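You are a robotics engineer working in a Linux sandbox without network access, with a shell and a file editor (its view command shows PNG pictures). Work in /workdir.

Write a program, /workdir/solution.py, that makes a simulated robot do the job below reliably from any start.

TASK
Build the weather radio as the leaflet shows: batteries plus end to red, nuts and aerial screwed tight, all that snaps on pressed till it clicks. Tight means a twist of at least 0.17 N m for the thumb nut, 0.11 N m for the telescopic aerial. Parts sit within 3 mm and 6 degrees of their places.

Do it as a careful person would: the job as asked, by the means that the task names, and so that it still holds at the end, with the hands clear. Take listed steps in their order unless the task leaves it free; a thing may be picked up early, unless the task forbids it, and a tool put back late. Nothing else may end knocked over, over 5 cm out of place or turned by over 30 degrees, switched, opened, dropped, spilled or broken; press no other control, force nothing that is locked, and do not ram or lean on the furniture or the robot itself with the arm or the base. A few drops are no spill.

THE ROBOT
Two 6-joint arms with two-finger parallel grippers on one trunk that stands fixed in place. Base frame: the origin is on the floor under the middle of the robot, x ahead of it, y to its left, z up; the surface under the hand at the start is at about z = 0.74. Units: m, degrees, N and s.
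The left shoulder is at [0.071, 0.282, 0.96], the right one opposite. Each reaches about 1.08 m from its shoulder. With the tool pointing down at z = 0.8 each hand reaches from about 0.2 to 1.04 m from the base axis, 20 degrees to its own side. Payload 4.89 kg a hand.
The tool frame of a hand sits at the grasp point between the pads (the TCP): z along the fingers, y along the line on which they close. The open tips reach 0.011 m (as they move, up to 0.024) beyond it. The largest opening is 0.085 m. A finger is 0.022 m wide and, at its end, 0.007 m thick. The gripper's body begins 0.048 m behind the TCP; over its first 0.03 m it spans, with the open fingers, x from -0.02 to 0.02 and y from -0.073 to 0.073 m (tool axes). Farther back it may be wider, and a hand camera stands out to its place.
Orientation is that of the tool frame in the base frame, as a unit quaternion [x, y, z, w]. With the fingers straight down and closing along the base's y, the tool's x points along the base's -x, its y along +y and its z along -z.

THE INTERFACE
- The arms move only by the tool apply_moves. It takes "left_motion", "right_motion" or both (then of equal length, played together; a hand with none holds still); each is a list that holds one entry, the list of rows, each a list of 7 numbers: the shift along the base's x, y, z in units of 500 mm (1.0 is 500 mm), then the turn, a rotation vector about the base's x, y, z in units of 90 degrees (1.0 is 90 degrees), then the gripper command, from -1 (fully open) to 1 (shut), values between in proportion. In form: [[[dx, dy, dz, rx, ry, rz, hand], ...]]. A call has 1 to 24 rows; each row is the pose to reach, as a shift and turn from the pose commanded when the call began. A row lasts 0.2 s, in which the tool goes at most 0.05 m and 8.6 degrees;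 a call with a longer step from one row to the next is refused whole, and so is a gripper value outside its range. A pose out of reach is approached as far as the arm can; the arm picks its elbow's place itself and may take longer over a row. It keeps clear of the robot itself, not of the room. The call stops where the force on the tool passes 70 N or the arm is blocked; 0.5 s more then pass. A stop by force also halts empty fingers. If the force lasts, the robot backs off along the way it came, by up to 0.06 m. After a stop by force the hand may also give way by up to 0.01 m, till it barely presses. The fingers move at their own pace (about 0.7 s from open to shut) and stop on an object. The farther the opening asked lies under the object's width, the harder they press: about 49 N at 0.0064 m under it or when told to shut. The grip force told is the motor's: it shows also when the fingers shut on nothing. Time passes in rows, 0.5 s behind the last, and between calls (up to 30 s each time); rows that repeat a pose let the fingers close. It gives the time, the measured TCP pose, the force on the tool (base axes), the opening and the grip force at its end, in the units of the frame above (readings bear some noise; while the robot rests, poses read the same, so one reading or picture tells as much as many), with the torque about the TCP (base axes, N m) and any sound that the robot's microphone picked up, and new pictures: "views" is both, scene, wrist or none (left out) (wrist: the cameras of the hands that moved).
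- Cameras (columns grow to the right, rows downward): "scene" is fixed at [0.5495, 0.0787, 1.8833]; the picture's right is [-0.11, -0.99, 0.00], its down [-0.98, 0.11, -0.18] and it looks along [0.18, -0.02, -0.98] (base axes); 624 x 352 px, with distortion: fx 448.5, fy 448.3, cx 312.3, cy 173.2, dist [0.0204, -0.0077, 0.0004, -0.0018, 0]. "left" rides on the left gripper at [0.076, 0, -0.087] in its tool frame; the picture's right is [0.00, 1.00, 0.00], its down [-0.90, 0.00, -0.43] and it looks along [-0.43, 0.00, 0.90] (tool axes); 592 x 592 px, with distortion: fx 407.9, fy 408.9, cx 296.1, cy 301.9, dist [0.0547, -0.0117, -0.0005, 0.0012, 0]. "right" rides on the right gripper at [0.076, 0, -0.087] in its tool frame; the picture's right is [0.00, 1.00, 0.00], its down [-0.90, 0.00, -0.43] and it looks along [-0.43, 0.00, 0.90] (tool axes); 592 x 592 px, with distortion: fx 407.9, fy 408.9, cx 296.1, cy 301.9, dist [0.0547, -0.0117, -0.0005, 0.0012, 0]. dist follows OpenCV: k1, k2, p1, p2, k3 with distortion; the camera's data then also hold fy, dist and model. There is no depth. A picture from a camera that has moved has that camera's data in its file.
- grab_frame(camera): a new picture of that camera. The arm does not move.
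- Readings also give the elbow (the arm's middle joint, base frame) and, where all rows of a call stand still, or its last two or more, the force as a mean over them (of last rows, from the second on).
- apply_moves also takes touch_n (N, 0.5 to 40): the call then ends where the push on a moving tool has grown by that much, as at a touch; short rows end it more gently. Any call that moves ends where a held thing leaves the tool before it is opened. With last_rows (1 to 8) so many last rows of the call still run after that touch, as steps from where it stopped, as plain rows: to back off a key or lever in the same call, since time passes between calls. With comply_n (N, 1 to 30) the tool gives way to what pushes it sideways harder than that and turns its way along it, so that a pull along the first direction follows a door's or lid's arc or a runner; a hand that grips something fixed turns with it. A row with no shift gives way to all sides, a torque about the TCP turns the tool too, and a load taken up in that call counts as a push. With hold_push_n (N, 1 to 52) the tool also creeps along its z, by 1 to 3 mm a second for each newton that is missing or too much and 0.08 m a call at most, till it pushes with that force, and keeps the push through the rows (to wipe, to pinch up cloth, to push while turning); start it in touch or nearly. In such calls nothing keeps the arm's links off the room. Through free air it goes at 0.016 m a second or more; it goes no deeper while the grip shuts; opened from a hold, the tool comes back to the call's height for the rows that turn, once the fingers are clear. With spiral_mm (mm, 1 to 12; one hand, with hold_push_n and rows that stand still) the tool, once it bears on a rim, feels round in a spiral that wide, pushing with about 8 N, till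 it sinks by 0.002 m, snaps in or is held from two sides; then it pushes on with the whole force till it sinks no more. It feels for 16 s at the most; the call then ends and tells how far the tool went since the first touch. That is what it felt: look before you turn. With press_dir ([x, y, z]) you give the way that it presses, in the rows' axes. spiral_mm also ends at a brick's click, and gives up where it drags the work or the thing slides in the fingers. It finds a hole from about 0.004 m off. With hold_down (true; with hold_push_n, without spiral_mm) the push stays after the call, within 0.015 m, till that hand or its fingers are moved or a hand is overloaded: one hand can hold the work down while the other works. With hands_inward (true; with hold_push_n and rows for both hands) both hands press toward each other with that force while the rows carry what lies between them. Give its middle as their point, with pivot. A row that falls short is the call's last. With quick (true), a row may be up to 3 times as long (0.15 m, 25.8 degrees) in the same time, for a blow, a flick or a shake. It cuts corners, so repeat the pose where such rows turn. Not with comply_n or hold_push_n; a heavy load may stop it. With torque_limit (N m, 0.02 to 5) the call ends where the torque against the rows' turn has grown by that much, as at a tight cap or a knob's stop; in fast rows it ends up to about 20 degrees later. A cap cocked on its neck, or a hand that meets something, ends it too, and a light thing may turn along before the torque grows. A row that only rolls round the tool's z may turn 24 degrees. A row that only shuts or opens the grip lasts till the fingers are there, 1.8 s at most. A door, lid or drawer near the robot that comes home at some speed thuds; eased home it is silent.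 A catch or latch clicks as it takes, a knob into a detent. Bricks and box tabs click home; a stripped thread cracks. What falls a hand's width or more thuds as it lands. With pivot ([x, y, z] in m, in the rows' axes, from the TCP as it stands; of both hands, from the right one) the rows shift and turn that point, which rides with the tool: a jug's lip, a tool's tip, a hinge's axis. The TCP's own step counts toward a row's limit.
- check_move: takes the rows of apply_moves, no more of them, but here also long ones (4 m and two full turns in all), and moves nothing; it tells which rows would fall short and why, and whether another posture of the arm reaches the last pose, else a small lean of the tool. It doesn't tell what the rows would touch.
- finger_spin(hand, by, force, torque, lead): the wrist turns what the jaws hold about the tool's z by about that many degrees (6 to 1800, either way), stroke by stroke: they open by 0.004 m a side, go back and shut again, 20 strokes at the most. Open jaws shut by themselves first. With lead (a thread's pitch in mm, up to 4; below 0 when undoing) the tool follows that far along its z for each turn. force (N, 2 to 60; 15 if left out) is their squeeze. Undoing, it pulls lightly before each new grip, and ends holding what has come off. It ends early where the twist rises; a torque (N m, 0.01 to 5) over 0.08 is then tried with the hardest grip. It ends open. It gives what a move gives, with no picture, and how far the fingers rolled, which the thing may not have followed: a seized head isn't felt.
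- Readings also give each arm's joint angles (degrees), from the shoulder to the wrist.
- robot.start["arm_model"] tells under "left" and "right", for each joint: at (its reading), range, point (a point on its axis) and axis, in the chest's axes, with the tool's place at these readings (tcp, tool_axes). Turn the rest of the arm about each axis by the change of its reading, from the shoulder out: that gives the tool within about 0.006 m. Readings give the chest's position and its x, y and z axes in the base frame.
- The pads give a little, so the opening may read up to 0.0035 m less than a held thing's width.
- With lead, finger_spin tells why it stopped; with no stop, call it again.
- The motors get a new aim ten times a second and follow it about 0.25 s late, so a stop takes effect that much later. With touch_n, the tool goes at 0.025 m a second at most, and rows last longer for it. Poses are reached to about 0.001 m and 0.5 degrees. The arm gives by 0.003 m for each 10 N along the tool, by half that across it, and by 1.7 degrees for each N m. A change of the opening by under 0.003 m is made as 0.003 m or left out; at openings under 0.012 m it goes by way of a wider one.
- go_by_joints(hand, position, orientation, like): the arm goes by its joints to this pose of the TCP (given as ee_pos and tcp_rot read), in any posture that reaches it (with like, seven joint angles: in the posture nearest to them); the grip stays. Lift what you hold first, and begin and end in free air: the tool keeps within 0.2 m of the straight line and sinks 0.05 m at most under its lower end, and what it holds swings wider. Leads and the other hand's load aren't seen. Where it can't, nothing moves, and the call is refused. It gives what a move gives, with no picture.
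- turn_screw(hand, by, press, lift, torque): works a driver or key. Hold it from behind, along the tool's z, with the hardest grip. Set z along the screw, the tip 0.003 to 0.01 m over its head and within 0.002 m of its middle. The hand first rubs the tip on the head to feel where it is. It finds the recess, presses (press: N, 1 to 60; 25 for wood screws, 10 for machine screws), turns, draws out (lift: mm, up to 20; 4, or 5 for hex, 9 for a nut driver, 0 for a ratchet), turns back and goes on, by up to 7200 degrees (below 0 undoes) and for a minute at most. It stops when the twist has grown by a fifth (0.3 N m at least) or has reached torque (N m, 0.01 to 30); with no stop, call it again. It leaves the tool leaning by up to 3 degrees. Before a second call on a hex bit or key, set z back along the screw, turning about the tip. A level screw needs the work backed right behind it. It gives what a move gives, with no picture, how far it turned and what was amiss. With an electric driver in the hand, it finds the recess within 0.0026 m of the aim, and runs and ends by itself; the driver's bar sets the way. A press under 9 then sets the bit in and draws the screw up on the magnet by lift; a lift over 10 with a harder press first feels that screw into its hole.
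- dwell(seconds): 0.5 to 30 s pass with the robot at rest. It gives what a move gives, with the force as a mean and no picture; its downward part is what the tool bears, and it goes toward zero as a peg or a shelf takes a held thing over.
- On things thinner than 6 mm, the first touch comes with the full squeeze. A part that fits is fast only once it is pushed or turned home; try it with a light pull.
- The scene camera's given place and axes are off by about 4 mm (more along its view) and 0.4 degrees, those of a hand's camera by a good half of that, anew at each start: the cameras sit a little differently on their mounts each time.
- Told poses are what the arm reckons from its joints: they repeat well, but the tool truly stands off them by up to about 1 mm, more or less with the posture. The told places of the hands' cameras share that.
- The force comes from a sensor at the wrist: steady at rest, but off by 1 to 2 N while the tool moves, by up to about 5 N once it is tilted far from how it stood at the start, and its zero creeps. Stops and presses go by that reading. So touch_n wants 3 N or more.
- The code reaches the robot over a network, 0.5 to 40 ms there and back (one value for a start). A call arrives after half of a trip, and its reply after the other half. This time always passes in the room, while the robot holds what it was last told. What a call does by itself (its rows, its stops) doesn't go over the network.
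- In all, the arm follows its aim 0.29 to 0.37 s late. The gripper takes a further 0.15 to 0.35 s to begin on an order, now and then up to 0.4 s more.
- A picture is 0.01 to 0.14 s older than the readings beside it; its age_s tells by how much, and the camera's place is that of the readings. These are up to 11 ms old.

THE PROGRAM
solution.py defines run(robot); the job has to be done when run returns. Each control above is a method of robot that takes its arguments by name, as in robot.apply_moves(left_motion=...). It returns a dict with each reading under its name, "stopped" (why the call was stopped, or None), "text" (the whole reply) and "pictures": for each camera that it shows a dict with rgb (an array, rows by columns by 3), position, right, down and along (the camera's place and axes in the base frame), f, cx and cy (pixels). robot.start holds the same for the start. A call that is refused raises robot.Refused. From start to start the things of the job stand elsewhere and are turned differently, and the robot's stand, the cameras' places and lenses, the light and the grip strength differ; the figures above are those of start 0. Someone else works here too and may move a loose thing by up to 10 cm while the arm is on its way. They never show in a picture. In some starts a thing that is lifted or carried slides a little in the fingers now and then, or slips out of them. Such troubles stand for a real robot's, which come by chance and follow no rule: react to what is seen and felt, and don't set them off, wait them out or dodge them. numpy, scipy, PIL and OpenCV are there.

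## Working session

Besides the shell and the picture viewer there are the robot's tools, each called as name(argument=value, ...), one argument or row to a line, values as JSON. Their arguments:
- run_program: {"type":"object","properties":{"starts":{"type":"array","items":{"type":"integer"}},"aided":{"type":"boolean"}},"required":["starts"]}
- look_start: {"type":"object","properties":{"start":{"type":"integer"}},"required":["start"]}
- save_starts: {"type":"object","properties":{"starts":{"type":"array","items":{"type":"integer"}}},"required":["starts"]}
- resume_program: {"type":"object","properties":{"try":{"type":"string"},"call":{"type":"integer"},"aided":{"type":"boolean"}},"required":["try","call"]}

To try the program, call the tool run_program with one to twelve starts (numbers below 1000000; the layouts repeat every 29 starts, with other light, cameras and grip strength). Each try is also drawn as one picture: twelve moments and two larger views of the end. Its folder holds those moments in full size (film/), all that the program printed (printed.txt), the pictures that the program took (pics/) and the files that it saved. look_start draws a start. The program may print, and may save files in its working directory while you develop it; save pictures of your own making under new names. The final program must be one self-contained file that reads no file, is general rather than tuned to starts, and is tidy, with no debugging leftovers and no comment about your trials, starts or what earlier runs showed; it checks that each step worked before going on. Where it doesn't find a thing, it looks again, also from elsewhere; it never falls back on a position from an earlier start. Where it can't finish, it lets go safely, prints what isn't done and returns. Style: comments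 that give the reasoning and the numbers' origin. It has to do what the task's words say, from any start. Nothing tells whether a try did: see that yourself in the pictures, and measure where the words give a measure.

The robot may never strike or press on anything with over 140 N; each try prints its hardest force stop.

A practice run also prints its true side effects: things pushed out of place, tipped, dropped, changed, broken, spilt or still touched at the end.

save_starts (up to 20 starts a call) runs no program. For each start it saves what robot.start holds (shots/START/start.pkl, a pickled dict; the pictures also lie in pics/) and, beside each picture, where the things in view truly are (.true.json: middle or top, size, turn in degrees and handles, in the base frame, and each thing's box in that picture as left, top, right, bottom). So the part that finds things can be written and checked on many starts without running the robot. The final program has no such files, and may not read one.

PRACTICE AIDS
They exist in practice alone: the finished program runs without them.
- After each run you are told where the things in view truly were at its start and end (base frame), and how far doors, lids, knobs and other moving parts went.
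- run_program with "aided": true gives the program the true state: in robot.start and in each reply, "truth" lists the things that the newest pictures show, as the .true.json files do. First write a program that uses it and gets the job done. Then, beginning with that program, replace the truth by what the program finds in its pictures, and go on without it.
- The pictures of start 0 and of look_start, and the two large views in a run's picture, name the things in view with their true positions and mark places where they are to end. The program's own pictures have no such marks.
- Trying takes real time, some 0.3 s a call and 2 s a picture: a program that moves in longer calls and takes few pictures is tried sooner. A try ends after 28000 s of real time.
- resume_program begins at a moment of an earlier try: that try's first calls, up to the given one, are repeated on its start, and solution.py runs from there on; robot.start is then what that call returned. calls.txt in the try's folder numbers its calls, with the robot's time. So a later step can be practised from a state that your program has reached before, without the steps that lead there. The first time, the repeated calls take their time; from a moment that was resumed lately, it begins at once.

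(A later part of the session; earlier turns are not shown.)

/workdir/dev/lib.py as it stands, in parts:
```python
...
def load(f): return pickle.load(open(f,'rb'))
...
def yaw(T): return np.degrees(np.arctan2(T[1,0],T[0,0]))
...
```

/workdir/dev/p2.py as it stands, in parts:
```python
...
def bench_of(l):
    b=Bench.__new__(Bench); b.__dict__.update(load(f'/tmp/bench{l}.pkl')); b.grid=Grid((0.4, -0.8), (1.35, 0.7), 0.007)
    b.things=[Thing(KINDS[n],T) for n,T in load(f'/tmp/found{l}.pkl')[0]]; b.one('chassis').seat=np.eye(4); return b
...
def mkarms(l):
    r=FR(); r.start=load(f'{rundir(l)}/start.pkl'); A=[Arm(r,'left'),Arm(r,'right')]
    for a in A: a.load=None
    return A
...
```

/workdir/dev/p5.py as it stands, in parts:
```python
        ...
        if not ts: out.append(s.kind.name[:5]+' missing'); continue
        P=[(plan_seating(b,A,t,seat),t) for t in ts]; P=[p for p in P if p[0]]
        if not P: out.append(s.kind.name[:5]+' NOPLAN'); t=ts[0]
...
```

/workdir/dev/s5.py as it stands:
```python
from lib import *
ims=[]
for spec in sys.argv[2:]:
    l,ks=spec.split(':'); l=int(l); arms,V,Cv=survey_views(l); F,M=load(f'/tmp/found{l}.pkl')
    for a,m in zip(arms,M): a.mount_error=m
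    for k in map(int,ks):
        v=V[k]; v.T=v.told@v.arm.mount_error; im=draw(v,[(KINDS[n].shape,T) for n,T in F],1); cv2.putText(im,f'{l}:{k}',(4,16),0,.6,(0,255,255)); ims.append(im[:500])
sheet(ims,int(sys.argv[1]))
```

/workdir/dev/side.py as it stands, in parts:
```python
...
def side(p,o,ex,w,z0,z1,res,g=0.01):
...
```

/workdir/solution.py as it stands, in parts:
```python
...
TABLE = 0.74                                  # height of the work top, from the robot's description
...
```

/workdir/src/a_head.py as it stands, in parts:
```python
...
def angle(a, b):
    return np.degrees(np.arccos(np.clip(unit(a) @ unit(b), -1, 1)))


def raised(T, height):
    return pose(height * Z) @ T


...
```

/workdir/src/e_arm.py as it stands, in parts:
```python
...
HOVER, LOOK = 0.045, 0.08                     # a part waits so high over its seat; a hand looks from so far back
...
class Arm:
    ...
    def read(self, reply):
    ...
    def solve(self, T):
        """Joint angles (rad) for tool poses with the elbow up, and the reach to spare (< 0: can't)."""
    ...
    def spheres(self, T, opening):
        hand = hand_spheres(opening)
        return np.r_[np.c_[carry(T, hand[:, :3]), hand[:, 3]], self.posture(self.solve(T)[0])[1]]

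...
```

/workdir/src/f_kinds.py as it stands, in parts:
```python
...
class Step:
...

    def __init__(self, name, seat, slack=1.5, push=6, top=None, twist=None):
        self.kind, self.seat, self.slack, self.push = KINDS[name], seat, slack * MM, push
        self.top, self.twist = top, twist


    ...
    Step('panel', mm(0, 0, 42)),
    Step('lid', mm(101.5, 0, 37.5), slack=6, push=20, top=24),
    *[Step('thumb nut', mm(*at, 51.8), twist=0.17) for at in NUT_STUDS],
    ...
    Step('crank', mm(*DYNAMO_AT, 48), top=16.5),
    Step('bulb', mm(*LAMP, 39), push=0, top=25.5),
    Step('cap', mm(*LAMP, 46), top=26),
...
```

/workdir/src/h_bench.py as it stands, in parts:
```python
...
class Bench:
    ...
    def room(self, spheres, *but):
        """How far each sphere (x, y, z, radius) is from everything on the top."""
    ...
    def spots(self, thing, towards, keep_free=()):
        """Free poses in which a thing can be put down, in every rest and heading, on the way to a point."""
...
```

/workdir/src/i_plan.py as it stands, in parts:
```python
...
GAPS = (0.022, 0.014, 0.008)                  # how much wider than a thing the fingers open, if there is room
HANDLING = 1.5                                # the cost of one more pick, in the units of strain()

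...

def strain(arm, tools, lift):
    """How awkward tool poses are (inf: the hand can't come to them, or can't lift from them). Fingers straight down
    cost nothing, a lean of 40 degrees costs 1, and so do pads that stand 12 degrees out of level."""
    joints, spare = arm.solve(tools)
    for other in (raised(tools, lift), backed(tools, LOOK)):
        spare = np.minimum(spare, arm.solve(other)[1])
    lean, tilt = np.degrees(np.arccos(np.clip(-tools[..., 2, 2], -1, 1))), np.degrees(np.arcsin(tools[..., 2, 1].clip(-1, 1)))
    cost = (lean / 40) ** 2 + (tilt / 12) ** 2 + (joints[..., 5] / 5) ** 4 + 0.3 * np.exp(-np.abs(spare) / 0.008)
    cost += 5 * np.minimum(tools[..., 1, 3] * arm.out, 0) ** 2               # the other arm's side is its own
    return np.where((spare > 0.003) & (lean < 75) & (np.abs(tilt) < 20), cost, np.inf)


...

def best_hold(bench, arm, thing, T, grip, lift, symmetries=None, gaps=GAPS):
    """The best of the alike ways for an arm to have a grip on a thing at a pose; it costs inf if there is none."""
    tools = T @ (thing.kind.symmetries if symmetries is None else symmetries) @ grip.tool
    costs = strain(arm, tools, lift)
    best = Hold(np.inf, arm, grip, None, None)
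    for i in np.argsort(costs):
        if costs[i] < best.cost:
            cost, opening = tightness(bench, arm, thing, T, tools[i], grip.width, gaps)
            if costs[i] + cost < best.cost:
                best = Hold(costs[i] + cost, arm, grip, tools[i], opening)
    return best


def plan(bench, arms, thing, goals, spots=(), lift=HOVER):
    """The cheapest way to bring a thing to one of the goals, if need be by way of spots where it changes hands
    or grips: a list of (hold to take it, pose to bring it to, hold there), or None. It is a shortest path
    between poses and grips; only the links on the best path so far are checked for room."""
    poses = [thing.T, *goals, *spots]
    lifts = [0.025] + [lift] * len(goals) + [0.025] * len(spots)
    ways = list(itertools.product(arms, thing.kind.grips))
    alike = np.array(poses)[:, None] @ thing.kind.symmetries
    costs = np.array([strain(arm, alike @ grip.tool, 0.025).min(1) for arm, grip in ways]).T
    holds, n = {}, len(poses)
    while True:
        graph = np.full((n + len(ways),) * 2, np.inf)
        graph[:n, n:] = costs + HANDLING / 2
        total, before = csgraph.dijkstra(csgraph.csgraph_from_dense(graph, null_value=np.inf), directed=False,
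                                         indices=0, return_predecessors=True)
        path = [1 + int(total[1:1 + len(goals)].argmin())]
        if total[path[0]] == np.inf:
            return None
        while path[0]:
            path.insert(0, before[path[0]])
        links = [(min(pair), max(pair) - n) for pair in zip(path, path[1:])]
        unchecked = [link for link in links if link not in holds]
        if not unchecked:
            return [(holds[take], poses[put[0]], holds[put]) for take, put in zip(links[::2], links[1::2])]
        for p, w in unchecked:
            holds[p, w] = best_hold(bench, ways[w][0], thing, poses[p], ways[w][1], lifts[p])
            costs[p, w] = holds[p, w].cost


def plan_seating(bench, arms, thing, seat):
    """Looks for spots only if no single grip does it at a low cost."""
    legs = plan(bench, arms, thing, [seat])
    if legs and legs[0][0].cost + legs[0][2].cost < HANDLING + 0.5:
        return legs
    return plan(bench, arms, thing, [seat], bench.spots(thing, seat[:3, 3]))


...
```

```bash
cd /workdir && python - <<'E'
def sub(f,a,b):
    s=open(f).read(); assert a in s,(f,a); open(f,'w').write(s.replace(a,b))
f='src/i_plan.py'
sub(f,'def strain(arm, tools, lift):','def strain(arm, tools, lift, steepest):')
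sub(f,"(lean < 75)","(lean < steepest)")
sub(f,"def best_hold(bench, arm, thing, T, grip, lift, symmetries=None, gaps=GAPS):","def best_hold(bench, arm, thing, T, grip, lift=LIFT, steepest=STEEPEST, symmetries=None, gaps=GAPS):")
sub(f,"    costs = strain(arm, tools, lift)\n","    costs = strain(arm, tools, lift, steepest)\n")
sub(f,"def plan(bench, arms, thing, goals, spots=(), lift=HOVER):","def plan(bench, arms, thing, goals, spots=(), lift=LIFT, steepest=STEEPEST):")
sub(f,"    lifts = [0.025] + [lift] * len(goals) + [0.025] * len(spots)\n","    limits = np.array([(LIFT, STEEPEST)] + [(lift, steepest)] * len(goals) + [(LIFT, STEEPEST)] * len(spots))\n")
sub(f,"alike @ grip.tool, 0.025)","alike @ grip.tool, LIFT, limits[:, 1:])")
sub(f,"ways[w][1], lifts[p])","ways[w][1], *limits[p])")
sub(f,"def plan_seating(bench, arms, thing, seat):","def plan_seating(bench, arms, thing, step):")
sub(f,"    legs = plan(bench, arms, thing, [seat])\n","    seat = bench.one('chassis').T @ step.seat\n    legs = plan(bench, arms, thing, [seat], (), HOVER, step.steepest)\n")
sub(f,"bench.spots(thing, seat[:3, 3]))","bench.spots(thing, seat[:3, 3]), HOVER, step.steepest)")
sub(f,"legs[0][2].cost < HANDLING + 0.5","legs[0][2].cost < HANDLING")
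sub(f,"HANDLING = 1.5 ","LIFT, STEEPEST = 0.025, 70                    # a part is first lifted straight up so far; a hand leans so far at most\nHANDLING = 1.5 ")
f='src/f_kinds.py'
sub(f,"top=None, twist=None):","top=None, twist=None, steepest=20):")
sub(f,"self.top, self.twist = top, twist","self.top, self.twist, self.steepest = top, twist, steepest")
sub(f,"push=20, top=24)","push=20, top=24, steepest=35)")
sub(f,"push=0, top=25.5)","push=0, top=25.5, steepest=70)")
sub('dev/p5.py',"plan_seating(b,A,t,seat)","plan_seating(b,A,t,s)")
sub('dev/p5.py',">.55:",">.95:")
E
cd dev; export OPENBLAS_NUM_THREADS=1; (python p5.py $(seq 0 14) > /tmp/a.txt 2>&1 & python p5.py $(seq 15 28) > /tmp/b.txt 2>&1; wait); cat /tmp/a.txt /tmp/b.txt | sed -E 's/ clear [a-z]+ [lr]0\/[0-9]+:0.[0-9]>[lr]0\/[0-9]+:0.[0-9] \|//g; s/:0\.[0-9]//g'
```

```text
0 8s n=20 | batte l15/50>l0/50 r0/25>r0/25 | crank l45/44:1.3>l45/44:1.3 l0/22>l0/22 | bulb r45/14:1.8>r45/14:1.3
1 9s n=25 | drag l0/3>l0/3 | batte r0/50>r0/50 l0/25>l0/25 | lid r30/50>r30/50 l0/10>l0/10 | crank l45/44:1.3>l45/44:1.3 l0/22>l0/22 | bulb r0/14>r0/14 l45/14:1.3>l45/14:1.5
2 8s n=22 | drag l0/3>l0/3 | batte r30/25>r30/25 r0/25>r0/25 | lid NOPLAN | thumb l30/25>l30/25 l0/25>l0/25 | crank l45/44:1.3>l45/44:1.3 l0/22>l0/22 | bulb r23/14>r67/14:3.2
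3 6s n=19 | crank l45/44:1.3>l45/44:1.3 l0/22>l0/22 | bulb l23/14>l67/14:2.9
4 7s n=19 | batte r33/25:2.3>r30/25 r0/25>r0/25 | crank r45/44:1.4>r45/44:1.3 r0/22>r0/22 | bulb NOPLAN
5 10s n=22 | ferri r0/66>r0/66 r0/16>r0/16 | batte r30/50>r0/50 r0/25>r0/25 | crank l45/44:1.3>l45/44:1.3 r0/22>r0/22 | bulb r0/34>r0/34 r45/14:1.3>r45/14:1.3
6 8s n=25 | drag l0/3>l0/3 | louds r30/54>r30/54 l0/54>l0/54 | batte r0/50>r0/50 r0/25>r0/25 | batte r15/50>r0/50 r0/25>r0/25 | panel NOPLAN | lid r45/50:1.4>r45/50:1.3 r0/10>r0/10 | crank l0/44>l0/44 l45/44:1.3>l45/44:1.3 l0/22>l0/22 | bulb r23/14>r67/14:3.3
7 7s n=21 | drag r0/3>r0/3 | batte l15/25>l15/25 r0/25>r0/25 | crank l45/44:1.3>l45/44:1.3 l0/22>l0/22 | bulb l45/14:1.3>l45/14:1.3
8 7s n=18 | drag r0/3>r0/3 | lid NOPLAN | crank l45/44:1.3>l45/44:1.3 r0/22>r0/22 | bulb r23/14>r67/14:2.9
9 7s n=22 | drag l0/3>l0/3 | lid NOPLAN | thumb missing | crank l45/44:1.3>l45/44:1.3 l0/22>l0/22 | bulb r45/14:1.3>r45/14:1.3 | aeria r0/8>r0/8 l0/8>l0/8
10 8s n=21 | batte l15/50>l0/50 l0/25>l0/25 | batte r30/50>r0/50 r0/25>r0/25 | crank l45/44:1.3>l45/44:1.3 l0/22>l0/22 | bulb l45/14:1.3>l45/14:1.3
11 9s n=24 | drag r0/3>r0/3 | ferri r15/66>r0/66 r0/16>r0/16 | crank r0/44>r0/44 r45/44:1.3>r45/44:1.3 r0/22>r0/22 | bulb r0/34>r0/34 l45/14:1.3>l45/14:1.3
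12 9s n=21 | batte l15/50>l15/50 r0/25>r0/25 | crank l45/44:1.4>l45/44:1.3 r0/22>r0/22 | NOROUTE-put | bulb r0/14>r0/14 r45/14:1.3>r45/14:1.3
13 7s n=23 | drag l0/3>l0/3 | batte r0/50>r0/50 l0/25>l0/25 | batte r15/50>r0/50 l0/25>l0/25 | panel NOPLAN | lid r15/10>r15/10 l15/10>l15/10 | crank l30/44>l60/44:2.3 l0/22>l0/22 | bulb r45/14:1.3>r45/14:1.3
14 9s n=24 | drag r0/3>r0/3 | batte l45/50:1.9>l0/50 r0/25>r0/25 | crank l45/44:1.3>l45/44:1.3 r0/22>r0/22 | bulb r0/14>r0/14 r45/14:1.3>r45/14:1.3
15 6s n=19 | panel NOPLAN | crank l15/44>l15/44 l45/44:1.3>l45/44:1.3 r0/22>r0/22 | bulb r45/14:1.3>r45/14:1.3
16 7s n=19 | ferri NOPLAN | batte r15/50>r0/50 r0/25>r0/25 | panel NOPLAN | crank l45/44:1.3>l45/44:1.3 r0/22>r0/22 | bulb r15/34>r0/34 r45/14:1.3>r45/14:1.3
17 11s n=27 | drag r0/3>r0/3 | dynam r30/40>r30/40 r0/40>r0/40 | batte r15/50>r0/50 r0/25>r0/25 | NOROUTE-put | batte r15/50>r0/50 r0/25>r0/25 | NOROUTE-put | batte r30/50>r0/50 r0/25>r0/25 | panel l0/12>l0/12 l15/12>l15/12 | lid NOPLAN | crank l0/44>l0/44 l45/44:1.3>l45/44:1.3 r0/22>r0/22 | bulb r45/14:1.5>r45/14:1.3
18 7s n=21 | batte r30/50>r0/50 r0/25>r0/25 | crank l0/44>l0/44 l45/44:1.3>l45/44:1.3 r0/22>r0/22 | bulb r45/14:1.3>r45/14:1.3
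19 8s n=21 | louds r0/54>r0/54 l0/54>l0/54 | crank r45/44:1.3>r45/44:1.3 l0/22>l0/22 | bulb r0/14>r0/14 l45/14:1.3>l45/14:1.3
20 7s n=19 | batte l15/50>l0/50 r0/25>r0/25 | panel NOPLAN | crank l45/44:1.6>l45/44:1.3 l0/22>l0/22 | bulb l23/14>l67/14:2.9
21 9s n=21 | batte r15/50>r0/50 r0/25>r0/25 | batte r15/50>r0/50 r0/25>r0/25 | panel NOPLAN | small l30/22>l30/22 l0/22>l0/22 | crank r30/44>r60/44:2.3 r0/22>r0/22 | bulb r23/14>r67/14:3.2
22 10s n=22 | drag l0/3>l0/3 | louds NOPLAN | batte r30/25>r30/25 r0/25>r0/25 | lid NOPLAN | small l30/22>l30/22 l0/22>l0/22 | small l30/22>l30/22 l0/22>l0/22 | crank l30/44>l60/44:2.3 l0/22>l0/22 | bulb l45/14:1.3>l45/14:1.3
23 9s n=22 | drag r0/3>r0/3 | dynam r30/40>r30/40 r0/40>r0/40 | tuner r30/18>r30/18 r0/18>r0/18 | batte r15/50>r0/50 r0/25>r0/25 | panel r30/12:1.0>r30/12 l0/12>l0/12 | lid NOPLAN | crank l45/44:1.3>l45/44:1.3 r0/22>r0/22 | bulb r23/14>r67/14:2.9
24 9s n=20 | batte l15/50>l0/50 r0/25>r0/25 | panel NOPLAN | crank l45/44:1.3>l45/44:1.3 r0/22>r0/22 | bulb r23/14>r67/14:2.9 | aeria r0/8>r0/8 l0/8>l0/8
25 9s n=25 | drag l0/3>l0/3 | batte r0/25>r0/25 l0/25>l0/25 | batte r0/50>r0/50 l0/25>l0/25 | batte r30/25>r30/25 l0/25>l0/25 | crank l0/16>l0/16 l45/44:1.3>l45/44:1.3 l0/22>l0/22 | bulb r45/14:1.3>r45/14:1.3
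26 9s n=21 | batte l15/50>l0/50 r0/25>r0/25 | thumb r30/25>r30/25 r0/25>r0/25 | crank l45/44:1.4>l45/44:1.3 r0/22>r0/22 | bulb r45/14:1.4>r45/14:1.3
Traceback (most recent call last):
  File "/workdir/dev/p5.py", line 26, in <module>
    legs=plan(b,A,t,b.spots(t,way[-1][:3,3],[(CHASSIS,T) for T in way]),lift=.025)
  File "/workdir/src/i_plan.py", line 72, in plan
    path = [1 + int(total[1:1 + len(goals)].argmin())]
                    ~~~~~~~~~~~~~~~~~~~~~~~~~~~~~~^^
ValueError: attempt to get argmin of an empty sequence
```

```bash
cd /workdir/dev; export OPENBLAS_NUM_THREADS=1; cat > p6.py <<'E'
from p2 import *
for spec in sys.argv[1:]:
    l,n=spec.split(':'); l=int(l); b=bench_of(l); A=mkarms(l)
    for t in b.things:
        if not t.kind.name.startswith(n): continue
        print(l,t.kind.name,np.round(t.middle,3),round(yaw(t.T)))
        for a in A:
            for g in t.kind.grips:
                tools=t.T@t.kind.symmetries@g.tool
                for T in tools:
                    j,sp=a.solve(T); 
                    if abs(T[2,1])>.3 or T[2,2]>-.4 or (sp<-.025): continue
                    S=a.spheres(T,g.width+.008); r=b.room(S,t); i=r.argmin()
                    print('  ',a.side[0],f'w{g.width*1000:.0f} lean {angle(T[:3,2],-Z):.0f} spare {sp*1000:.0f} {a.solve(raised(T,LIFT))[1]*1000:.0f} roll {np.degrees(j[5]):.0f} room {r.min()*1000:.0f} at {np.round(S[i],3)} low {(S[:,2]-S[:,3]).min()-TABLE:.4f}')
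E
python p6.py 2:lid 8:lid 9:lid 17:lid 22:lid 23:lid 6:panel 13:panel| cut -c1-150; python p6.py 16:ferr | head -20;  python p6.py 22:loud | sort -k6 -n -r | head -8
```

```text
2 lid [ 1.091 -0.283  0.752] 42
   r w50 lean 30 spare -20 -20 roll -137 room 30 at [ 1.11  -0.31   0.758  0.004] low 0.0140
   r w50 lean 30 spare -20 -20 roll 43 room 30 at [ 1.076 -0.253  0.765  0.004] low 0.0140
   r w50 lean 45 spare 9 11 roll -140 room -9 at [ 0.858 -0.525  0.891  0.062] low 0.0139
8 lid [ 1.098 -0.418  0.752] 57
   r w10 lean 30 spare -18 -18 roll 154 room 16 at [ 0.636 -0.459  0.948  0.062] low 0.0127
   r w10 lean 30 spare -18 -18 roll -26 room 16 at [ 0.636 -0.459  0.948  0.062] low 0.0127
   r w10 lean 45 spare 7 9 roll 157 room -1 at [ 0.632 -0.441  0.938  0.062] low 0.0128
9 lid [ 1.093 -0.304  0.752] 55
   r w10 lean 45 spare -9 -7 roll 149 room -25 at [ 0.712 -0.357  0.902  0.062] low 0.0128
   r w50 lean 45 spare -13 -12 roll -124 room -40 at [ 0.784 -0.549  0.912  0.062] low 0.0139
17 lid [ 1.072 -0.415  0.752] 9
   r w50 lean 30 spare 26 26 roll -163 room -15 at [ 0.839 -0.553  0.937  0.062] low 0.0140
   r w50 lean 30 spare 26 26 roll 17 room -15 at [ 0.839 -0.553  0.937  0.062] low 0.0140
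   r w50 lean 45 spare 59 62 roll -166 room -34 at [ 0.8   -0.562  0.877  0.062] low 0.0139
22 lid [ 1.099 -0.213  0.752] 67
   r w10 lean 45 spare -16 -14 roll 156 room 28 at [ 1.069 -0.141  0.834  0.013] low 0.0128
23 lid [ 1.051 -0.43   0.752] 101
   r w10 lean 15 spare -4 -5 roll -160 room -13 at [ 0.786 -0.544  0.985  0.062] low 0.0122
   r w10 lean 15 spare -4 -5 roll 20 room -13 at [ 0.786 -0.544  0.985  0.062] low 0.0122
   r w10 lean 30 spare 49 49 roll -160 room -37 at [ 0.814 -0.569  0.941  0.062] low 0.0127
   r w10 lean 30 spare 49 49 roll 20 room -37 at [ 0.814 -0.569  0.941  0.062] low 0.0127
   r w10 lean 45 spare 83 85 roll -163 room -42 at [ 0.773 -0.579  0.88   0.062] low 0.0128
6 panel [0.956 0.378 0.754] -79
13 panel [0.889 0.323 0.754] -97
16 ferrite rod [ 0.818 -0.337  0.748] 80
   l w16 lean 33 spare -21 -20 roll 140 room -4 at [ 0.803 -0.338  0.744  0.004] low 0.0005
   l w16 lean 33 spare -21 -20 roll -40 room -4 at [ 0.803 -0.338  0.744  0.004] low 0.0005
   l w16 lean 45 spare -13 -11 roll 147 room 1 at [ 0.803 -0.341  0.748  0.004] low 0.0045
   l w16 lean 47 spare 3 6 roll 141 room -3 at [ 0.804 -0.341  0.744  0.004] low 0.0006
   r w16 lean 0 spare 165 162 roll -70 room -1 at [ 0.805 -0.348  0.747  0.004] low 0.0032
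   r w16 lean 0 spare 165 162 roll 110 room -1 at [ 0.805 -0.348  0.747  0.004] low 0.0032
   r w16 lean 15 spare 93 90 roll -72 room -5 at [ 0.834 -0.34   0.743  0.004] low -0.0007
   r w16 lean 15 spare 93 90 roll 108 room -5 at [ 0.834 -0.34   0.743  0.004] low -0.0007
   r w16 lean 15 spare 231 230 roll -69 room -5 at [ 0.806 -0.348  0.743  0.004] low -0.0007
   r w16 lean 15 spare 231 230 roll 111 room -5 at [ 0.806 -0.348  0.743  0.004] low -0.0007
   r w16 lean 15 spare 149 147 roll -65 room -0 at [ 0.805 -0.346  0.747  0.004] low 0.0039
   r w16 lean 15 spare 174 172 roll 106 room -0 at [ 0.802 -0.336  0.747  0.004] low 0.0039
   r w16 lean 21 spare 78 76 roll -68 room -4 at [ 0.833 -0.337  0.744  0.004] low 0.0000
   r w16 lean 21 spare 105 102 roll 104 room -4 at [ 0.83  -0.328  0.744  0.004] low 0.0000
   r w16 lean 21 spare 216 214 roll -62 room -4 at [ 0.805 -0.346  0.744  0.004] low 0.0000
   r w16 lean 21 spare 237 236 roll 106 room -4 at [ 0.802 -0.336  0.744  0.004] low 0.0000
   r w16 lean 15 spare 174 172 roll -74 room -0 at [ 0.802 -0.336  0.747  0.004] low 0.0039
   r w16 lean 15 spare 149 147 roll 115 room -0 at [ 0.805 -0.346  0.747  0.004] low 0.0039
   r w16 lean 21 spare 105 102 roll -76 room -4 at [ 0.83  -0.328  0.744  0.004] low 0.0000
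   r w54 lean 45 spare 315 318 roll -159 room 30 at [ 0.825 -0.378  0.764  0.004] low 0.0204
   r w54 lean 45 spare 304 307 roll -143 room 28 at [ 0.799 -0.426  0.82   0.013] low 0.0204
   r w54 lean 45 spare 283 286 roll 158 room 12 at [ 0.723 -0.296  0.819  0.022] low 0.0204
   r w54 lean 30 spare 283 284 roll 7 room 30 at [ 0.824 -0.31   0.772  0.004] low 0.0205
   r w54 lean 45 spare 282 284 roll -124 room 28 at [ 0.821 -0.428  0.82   0.013] low 0.0204
   r w54 lean 30 spare 282 282 roll 23 room 30 at [ 0.815 -0.309  0.772  0.004] low 0.0205
   r w54 lean 30 spare 282 282 roll -157 room 30 at [ 0.823 -0.378  0.764  0.004] low 0.0205
   r w54 lean 30 spare 276 276 roll -8 room 19 at [ 0.694 -0.318  0.83   0.026] low 0.0205Exception ignored on flushing sys.stdout:
BrokenPipeError: [Errno 32] Broken pipe
```

```bash
cd /workdir/dev; export OPENBLAS_NUM_THREADS=1; python s5.py 4 17:45 23:45 22:45 2:45; python - <<'E'
import json,glob,collections
names=collections.Counter()
for f in glob.glob('/workdir/shots/*/pics/*scene.true.json'):
    t=json.load(open(f)); t=t['things'] if isinstance(t,dict) else t
    for x in t: names[x['name']]+=1
print(names)
E
```

```text
Counter({'radio battery': 87, 'thumb nut': 58, 'small knob': 58, 'radio chassis': 29, 'loudspeaker': 29, 'dynamo': 29, 'tuner board': 29, 'radio panel': 29, 'ferrite rod': 29, 'battery lid': 29, 'telescopic aerial': 29, 'tuning knob': 29})
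```

View /workdir/dev/m.png

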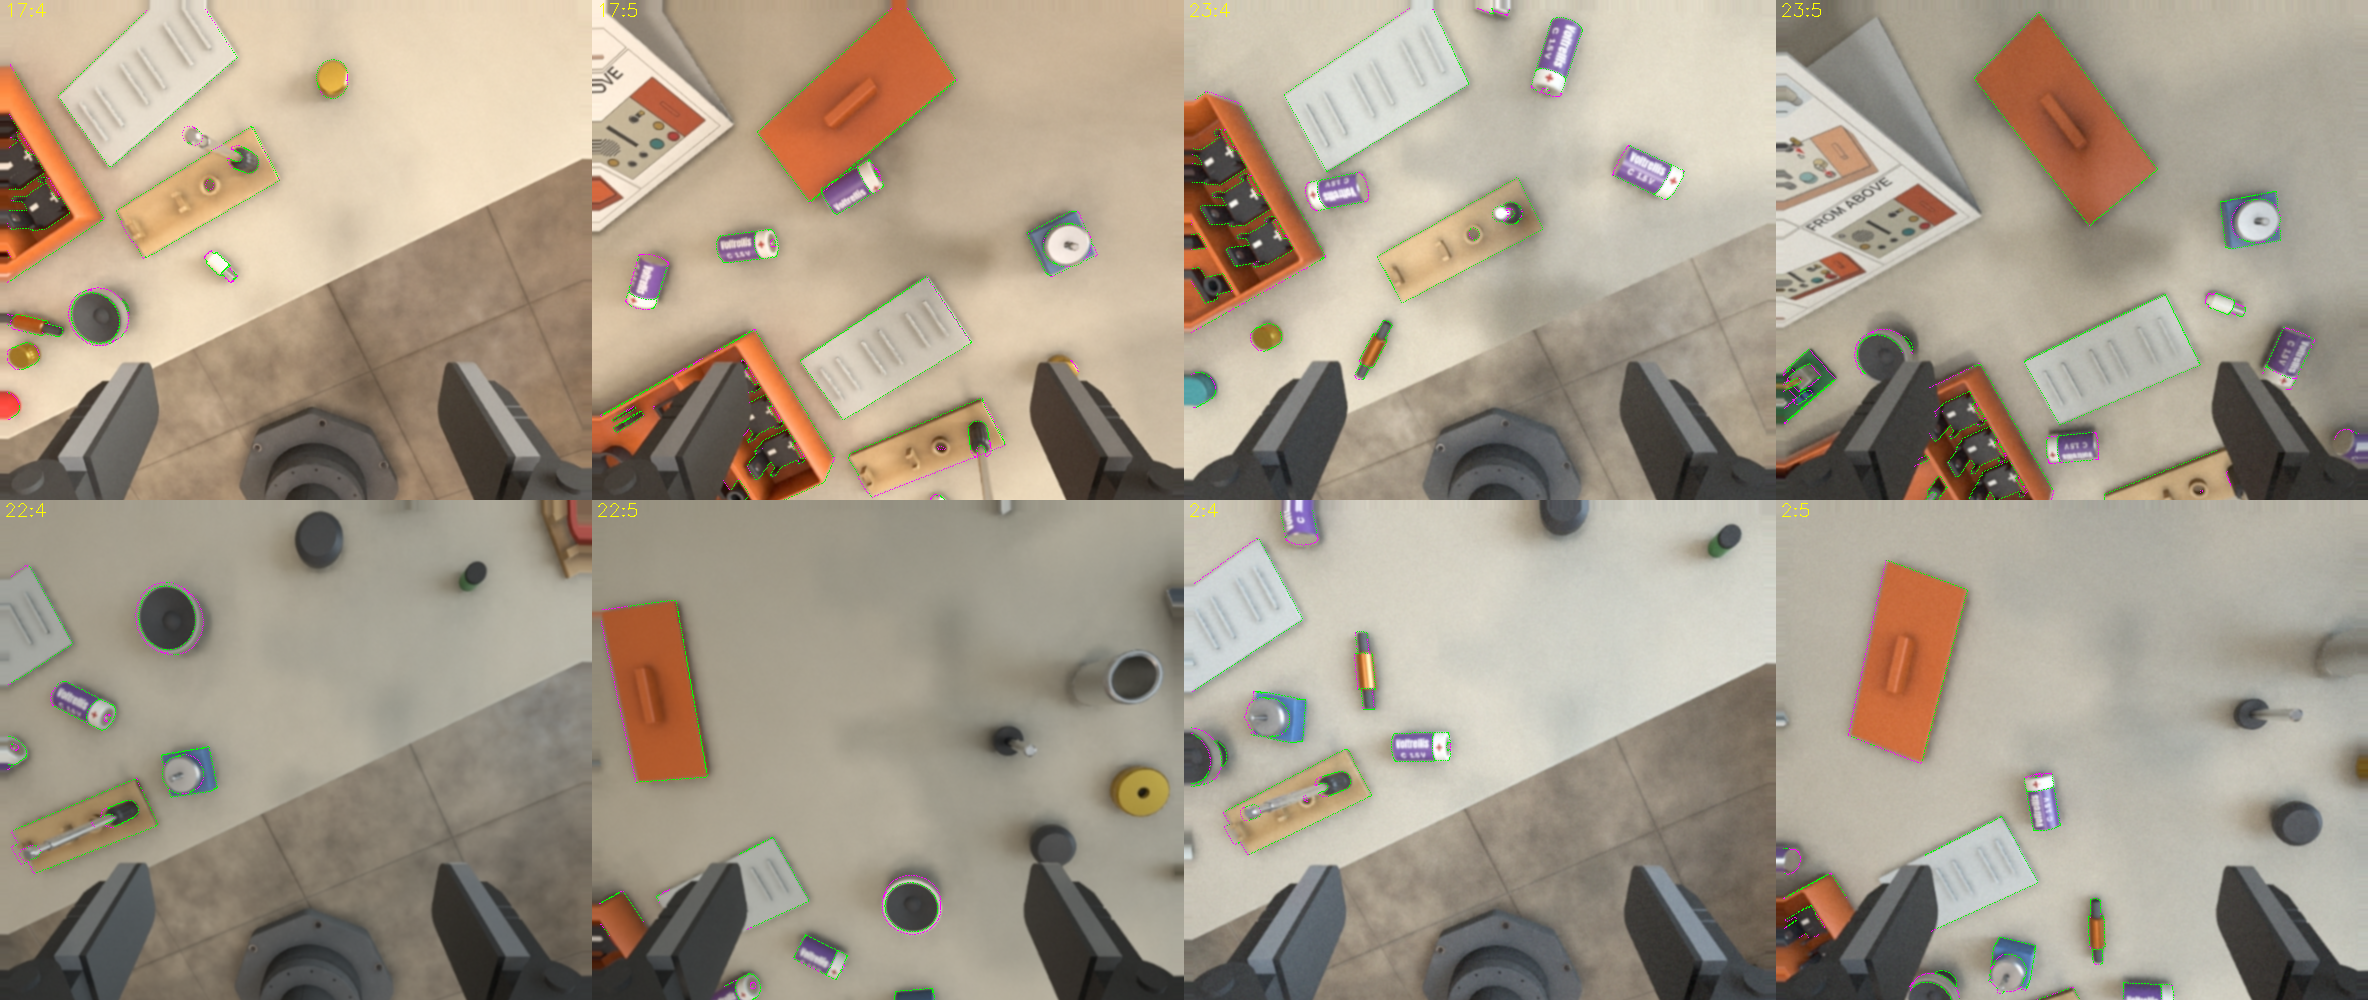

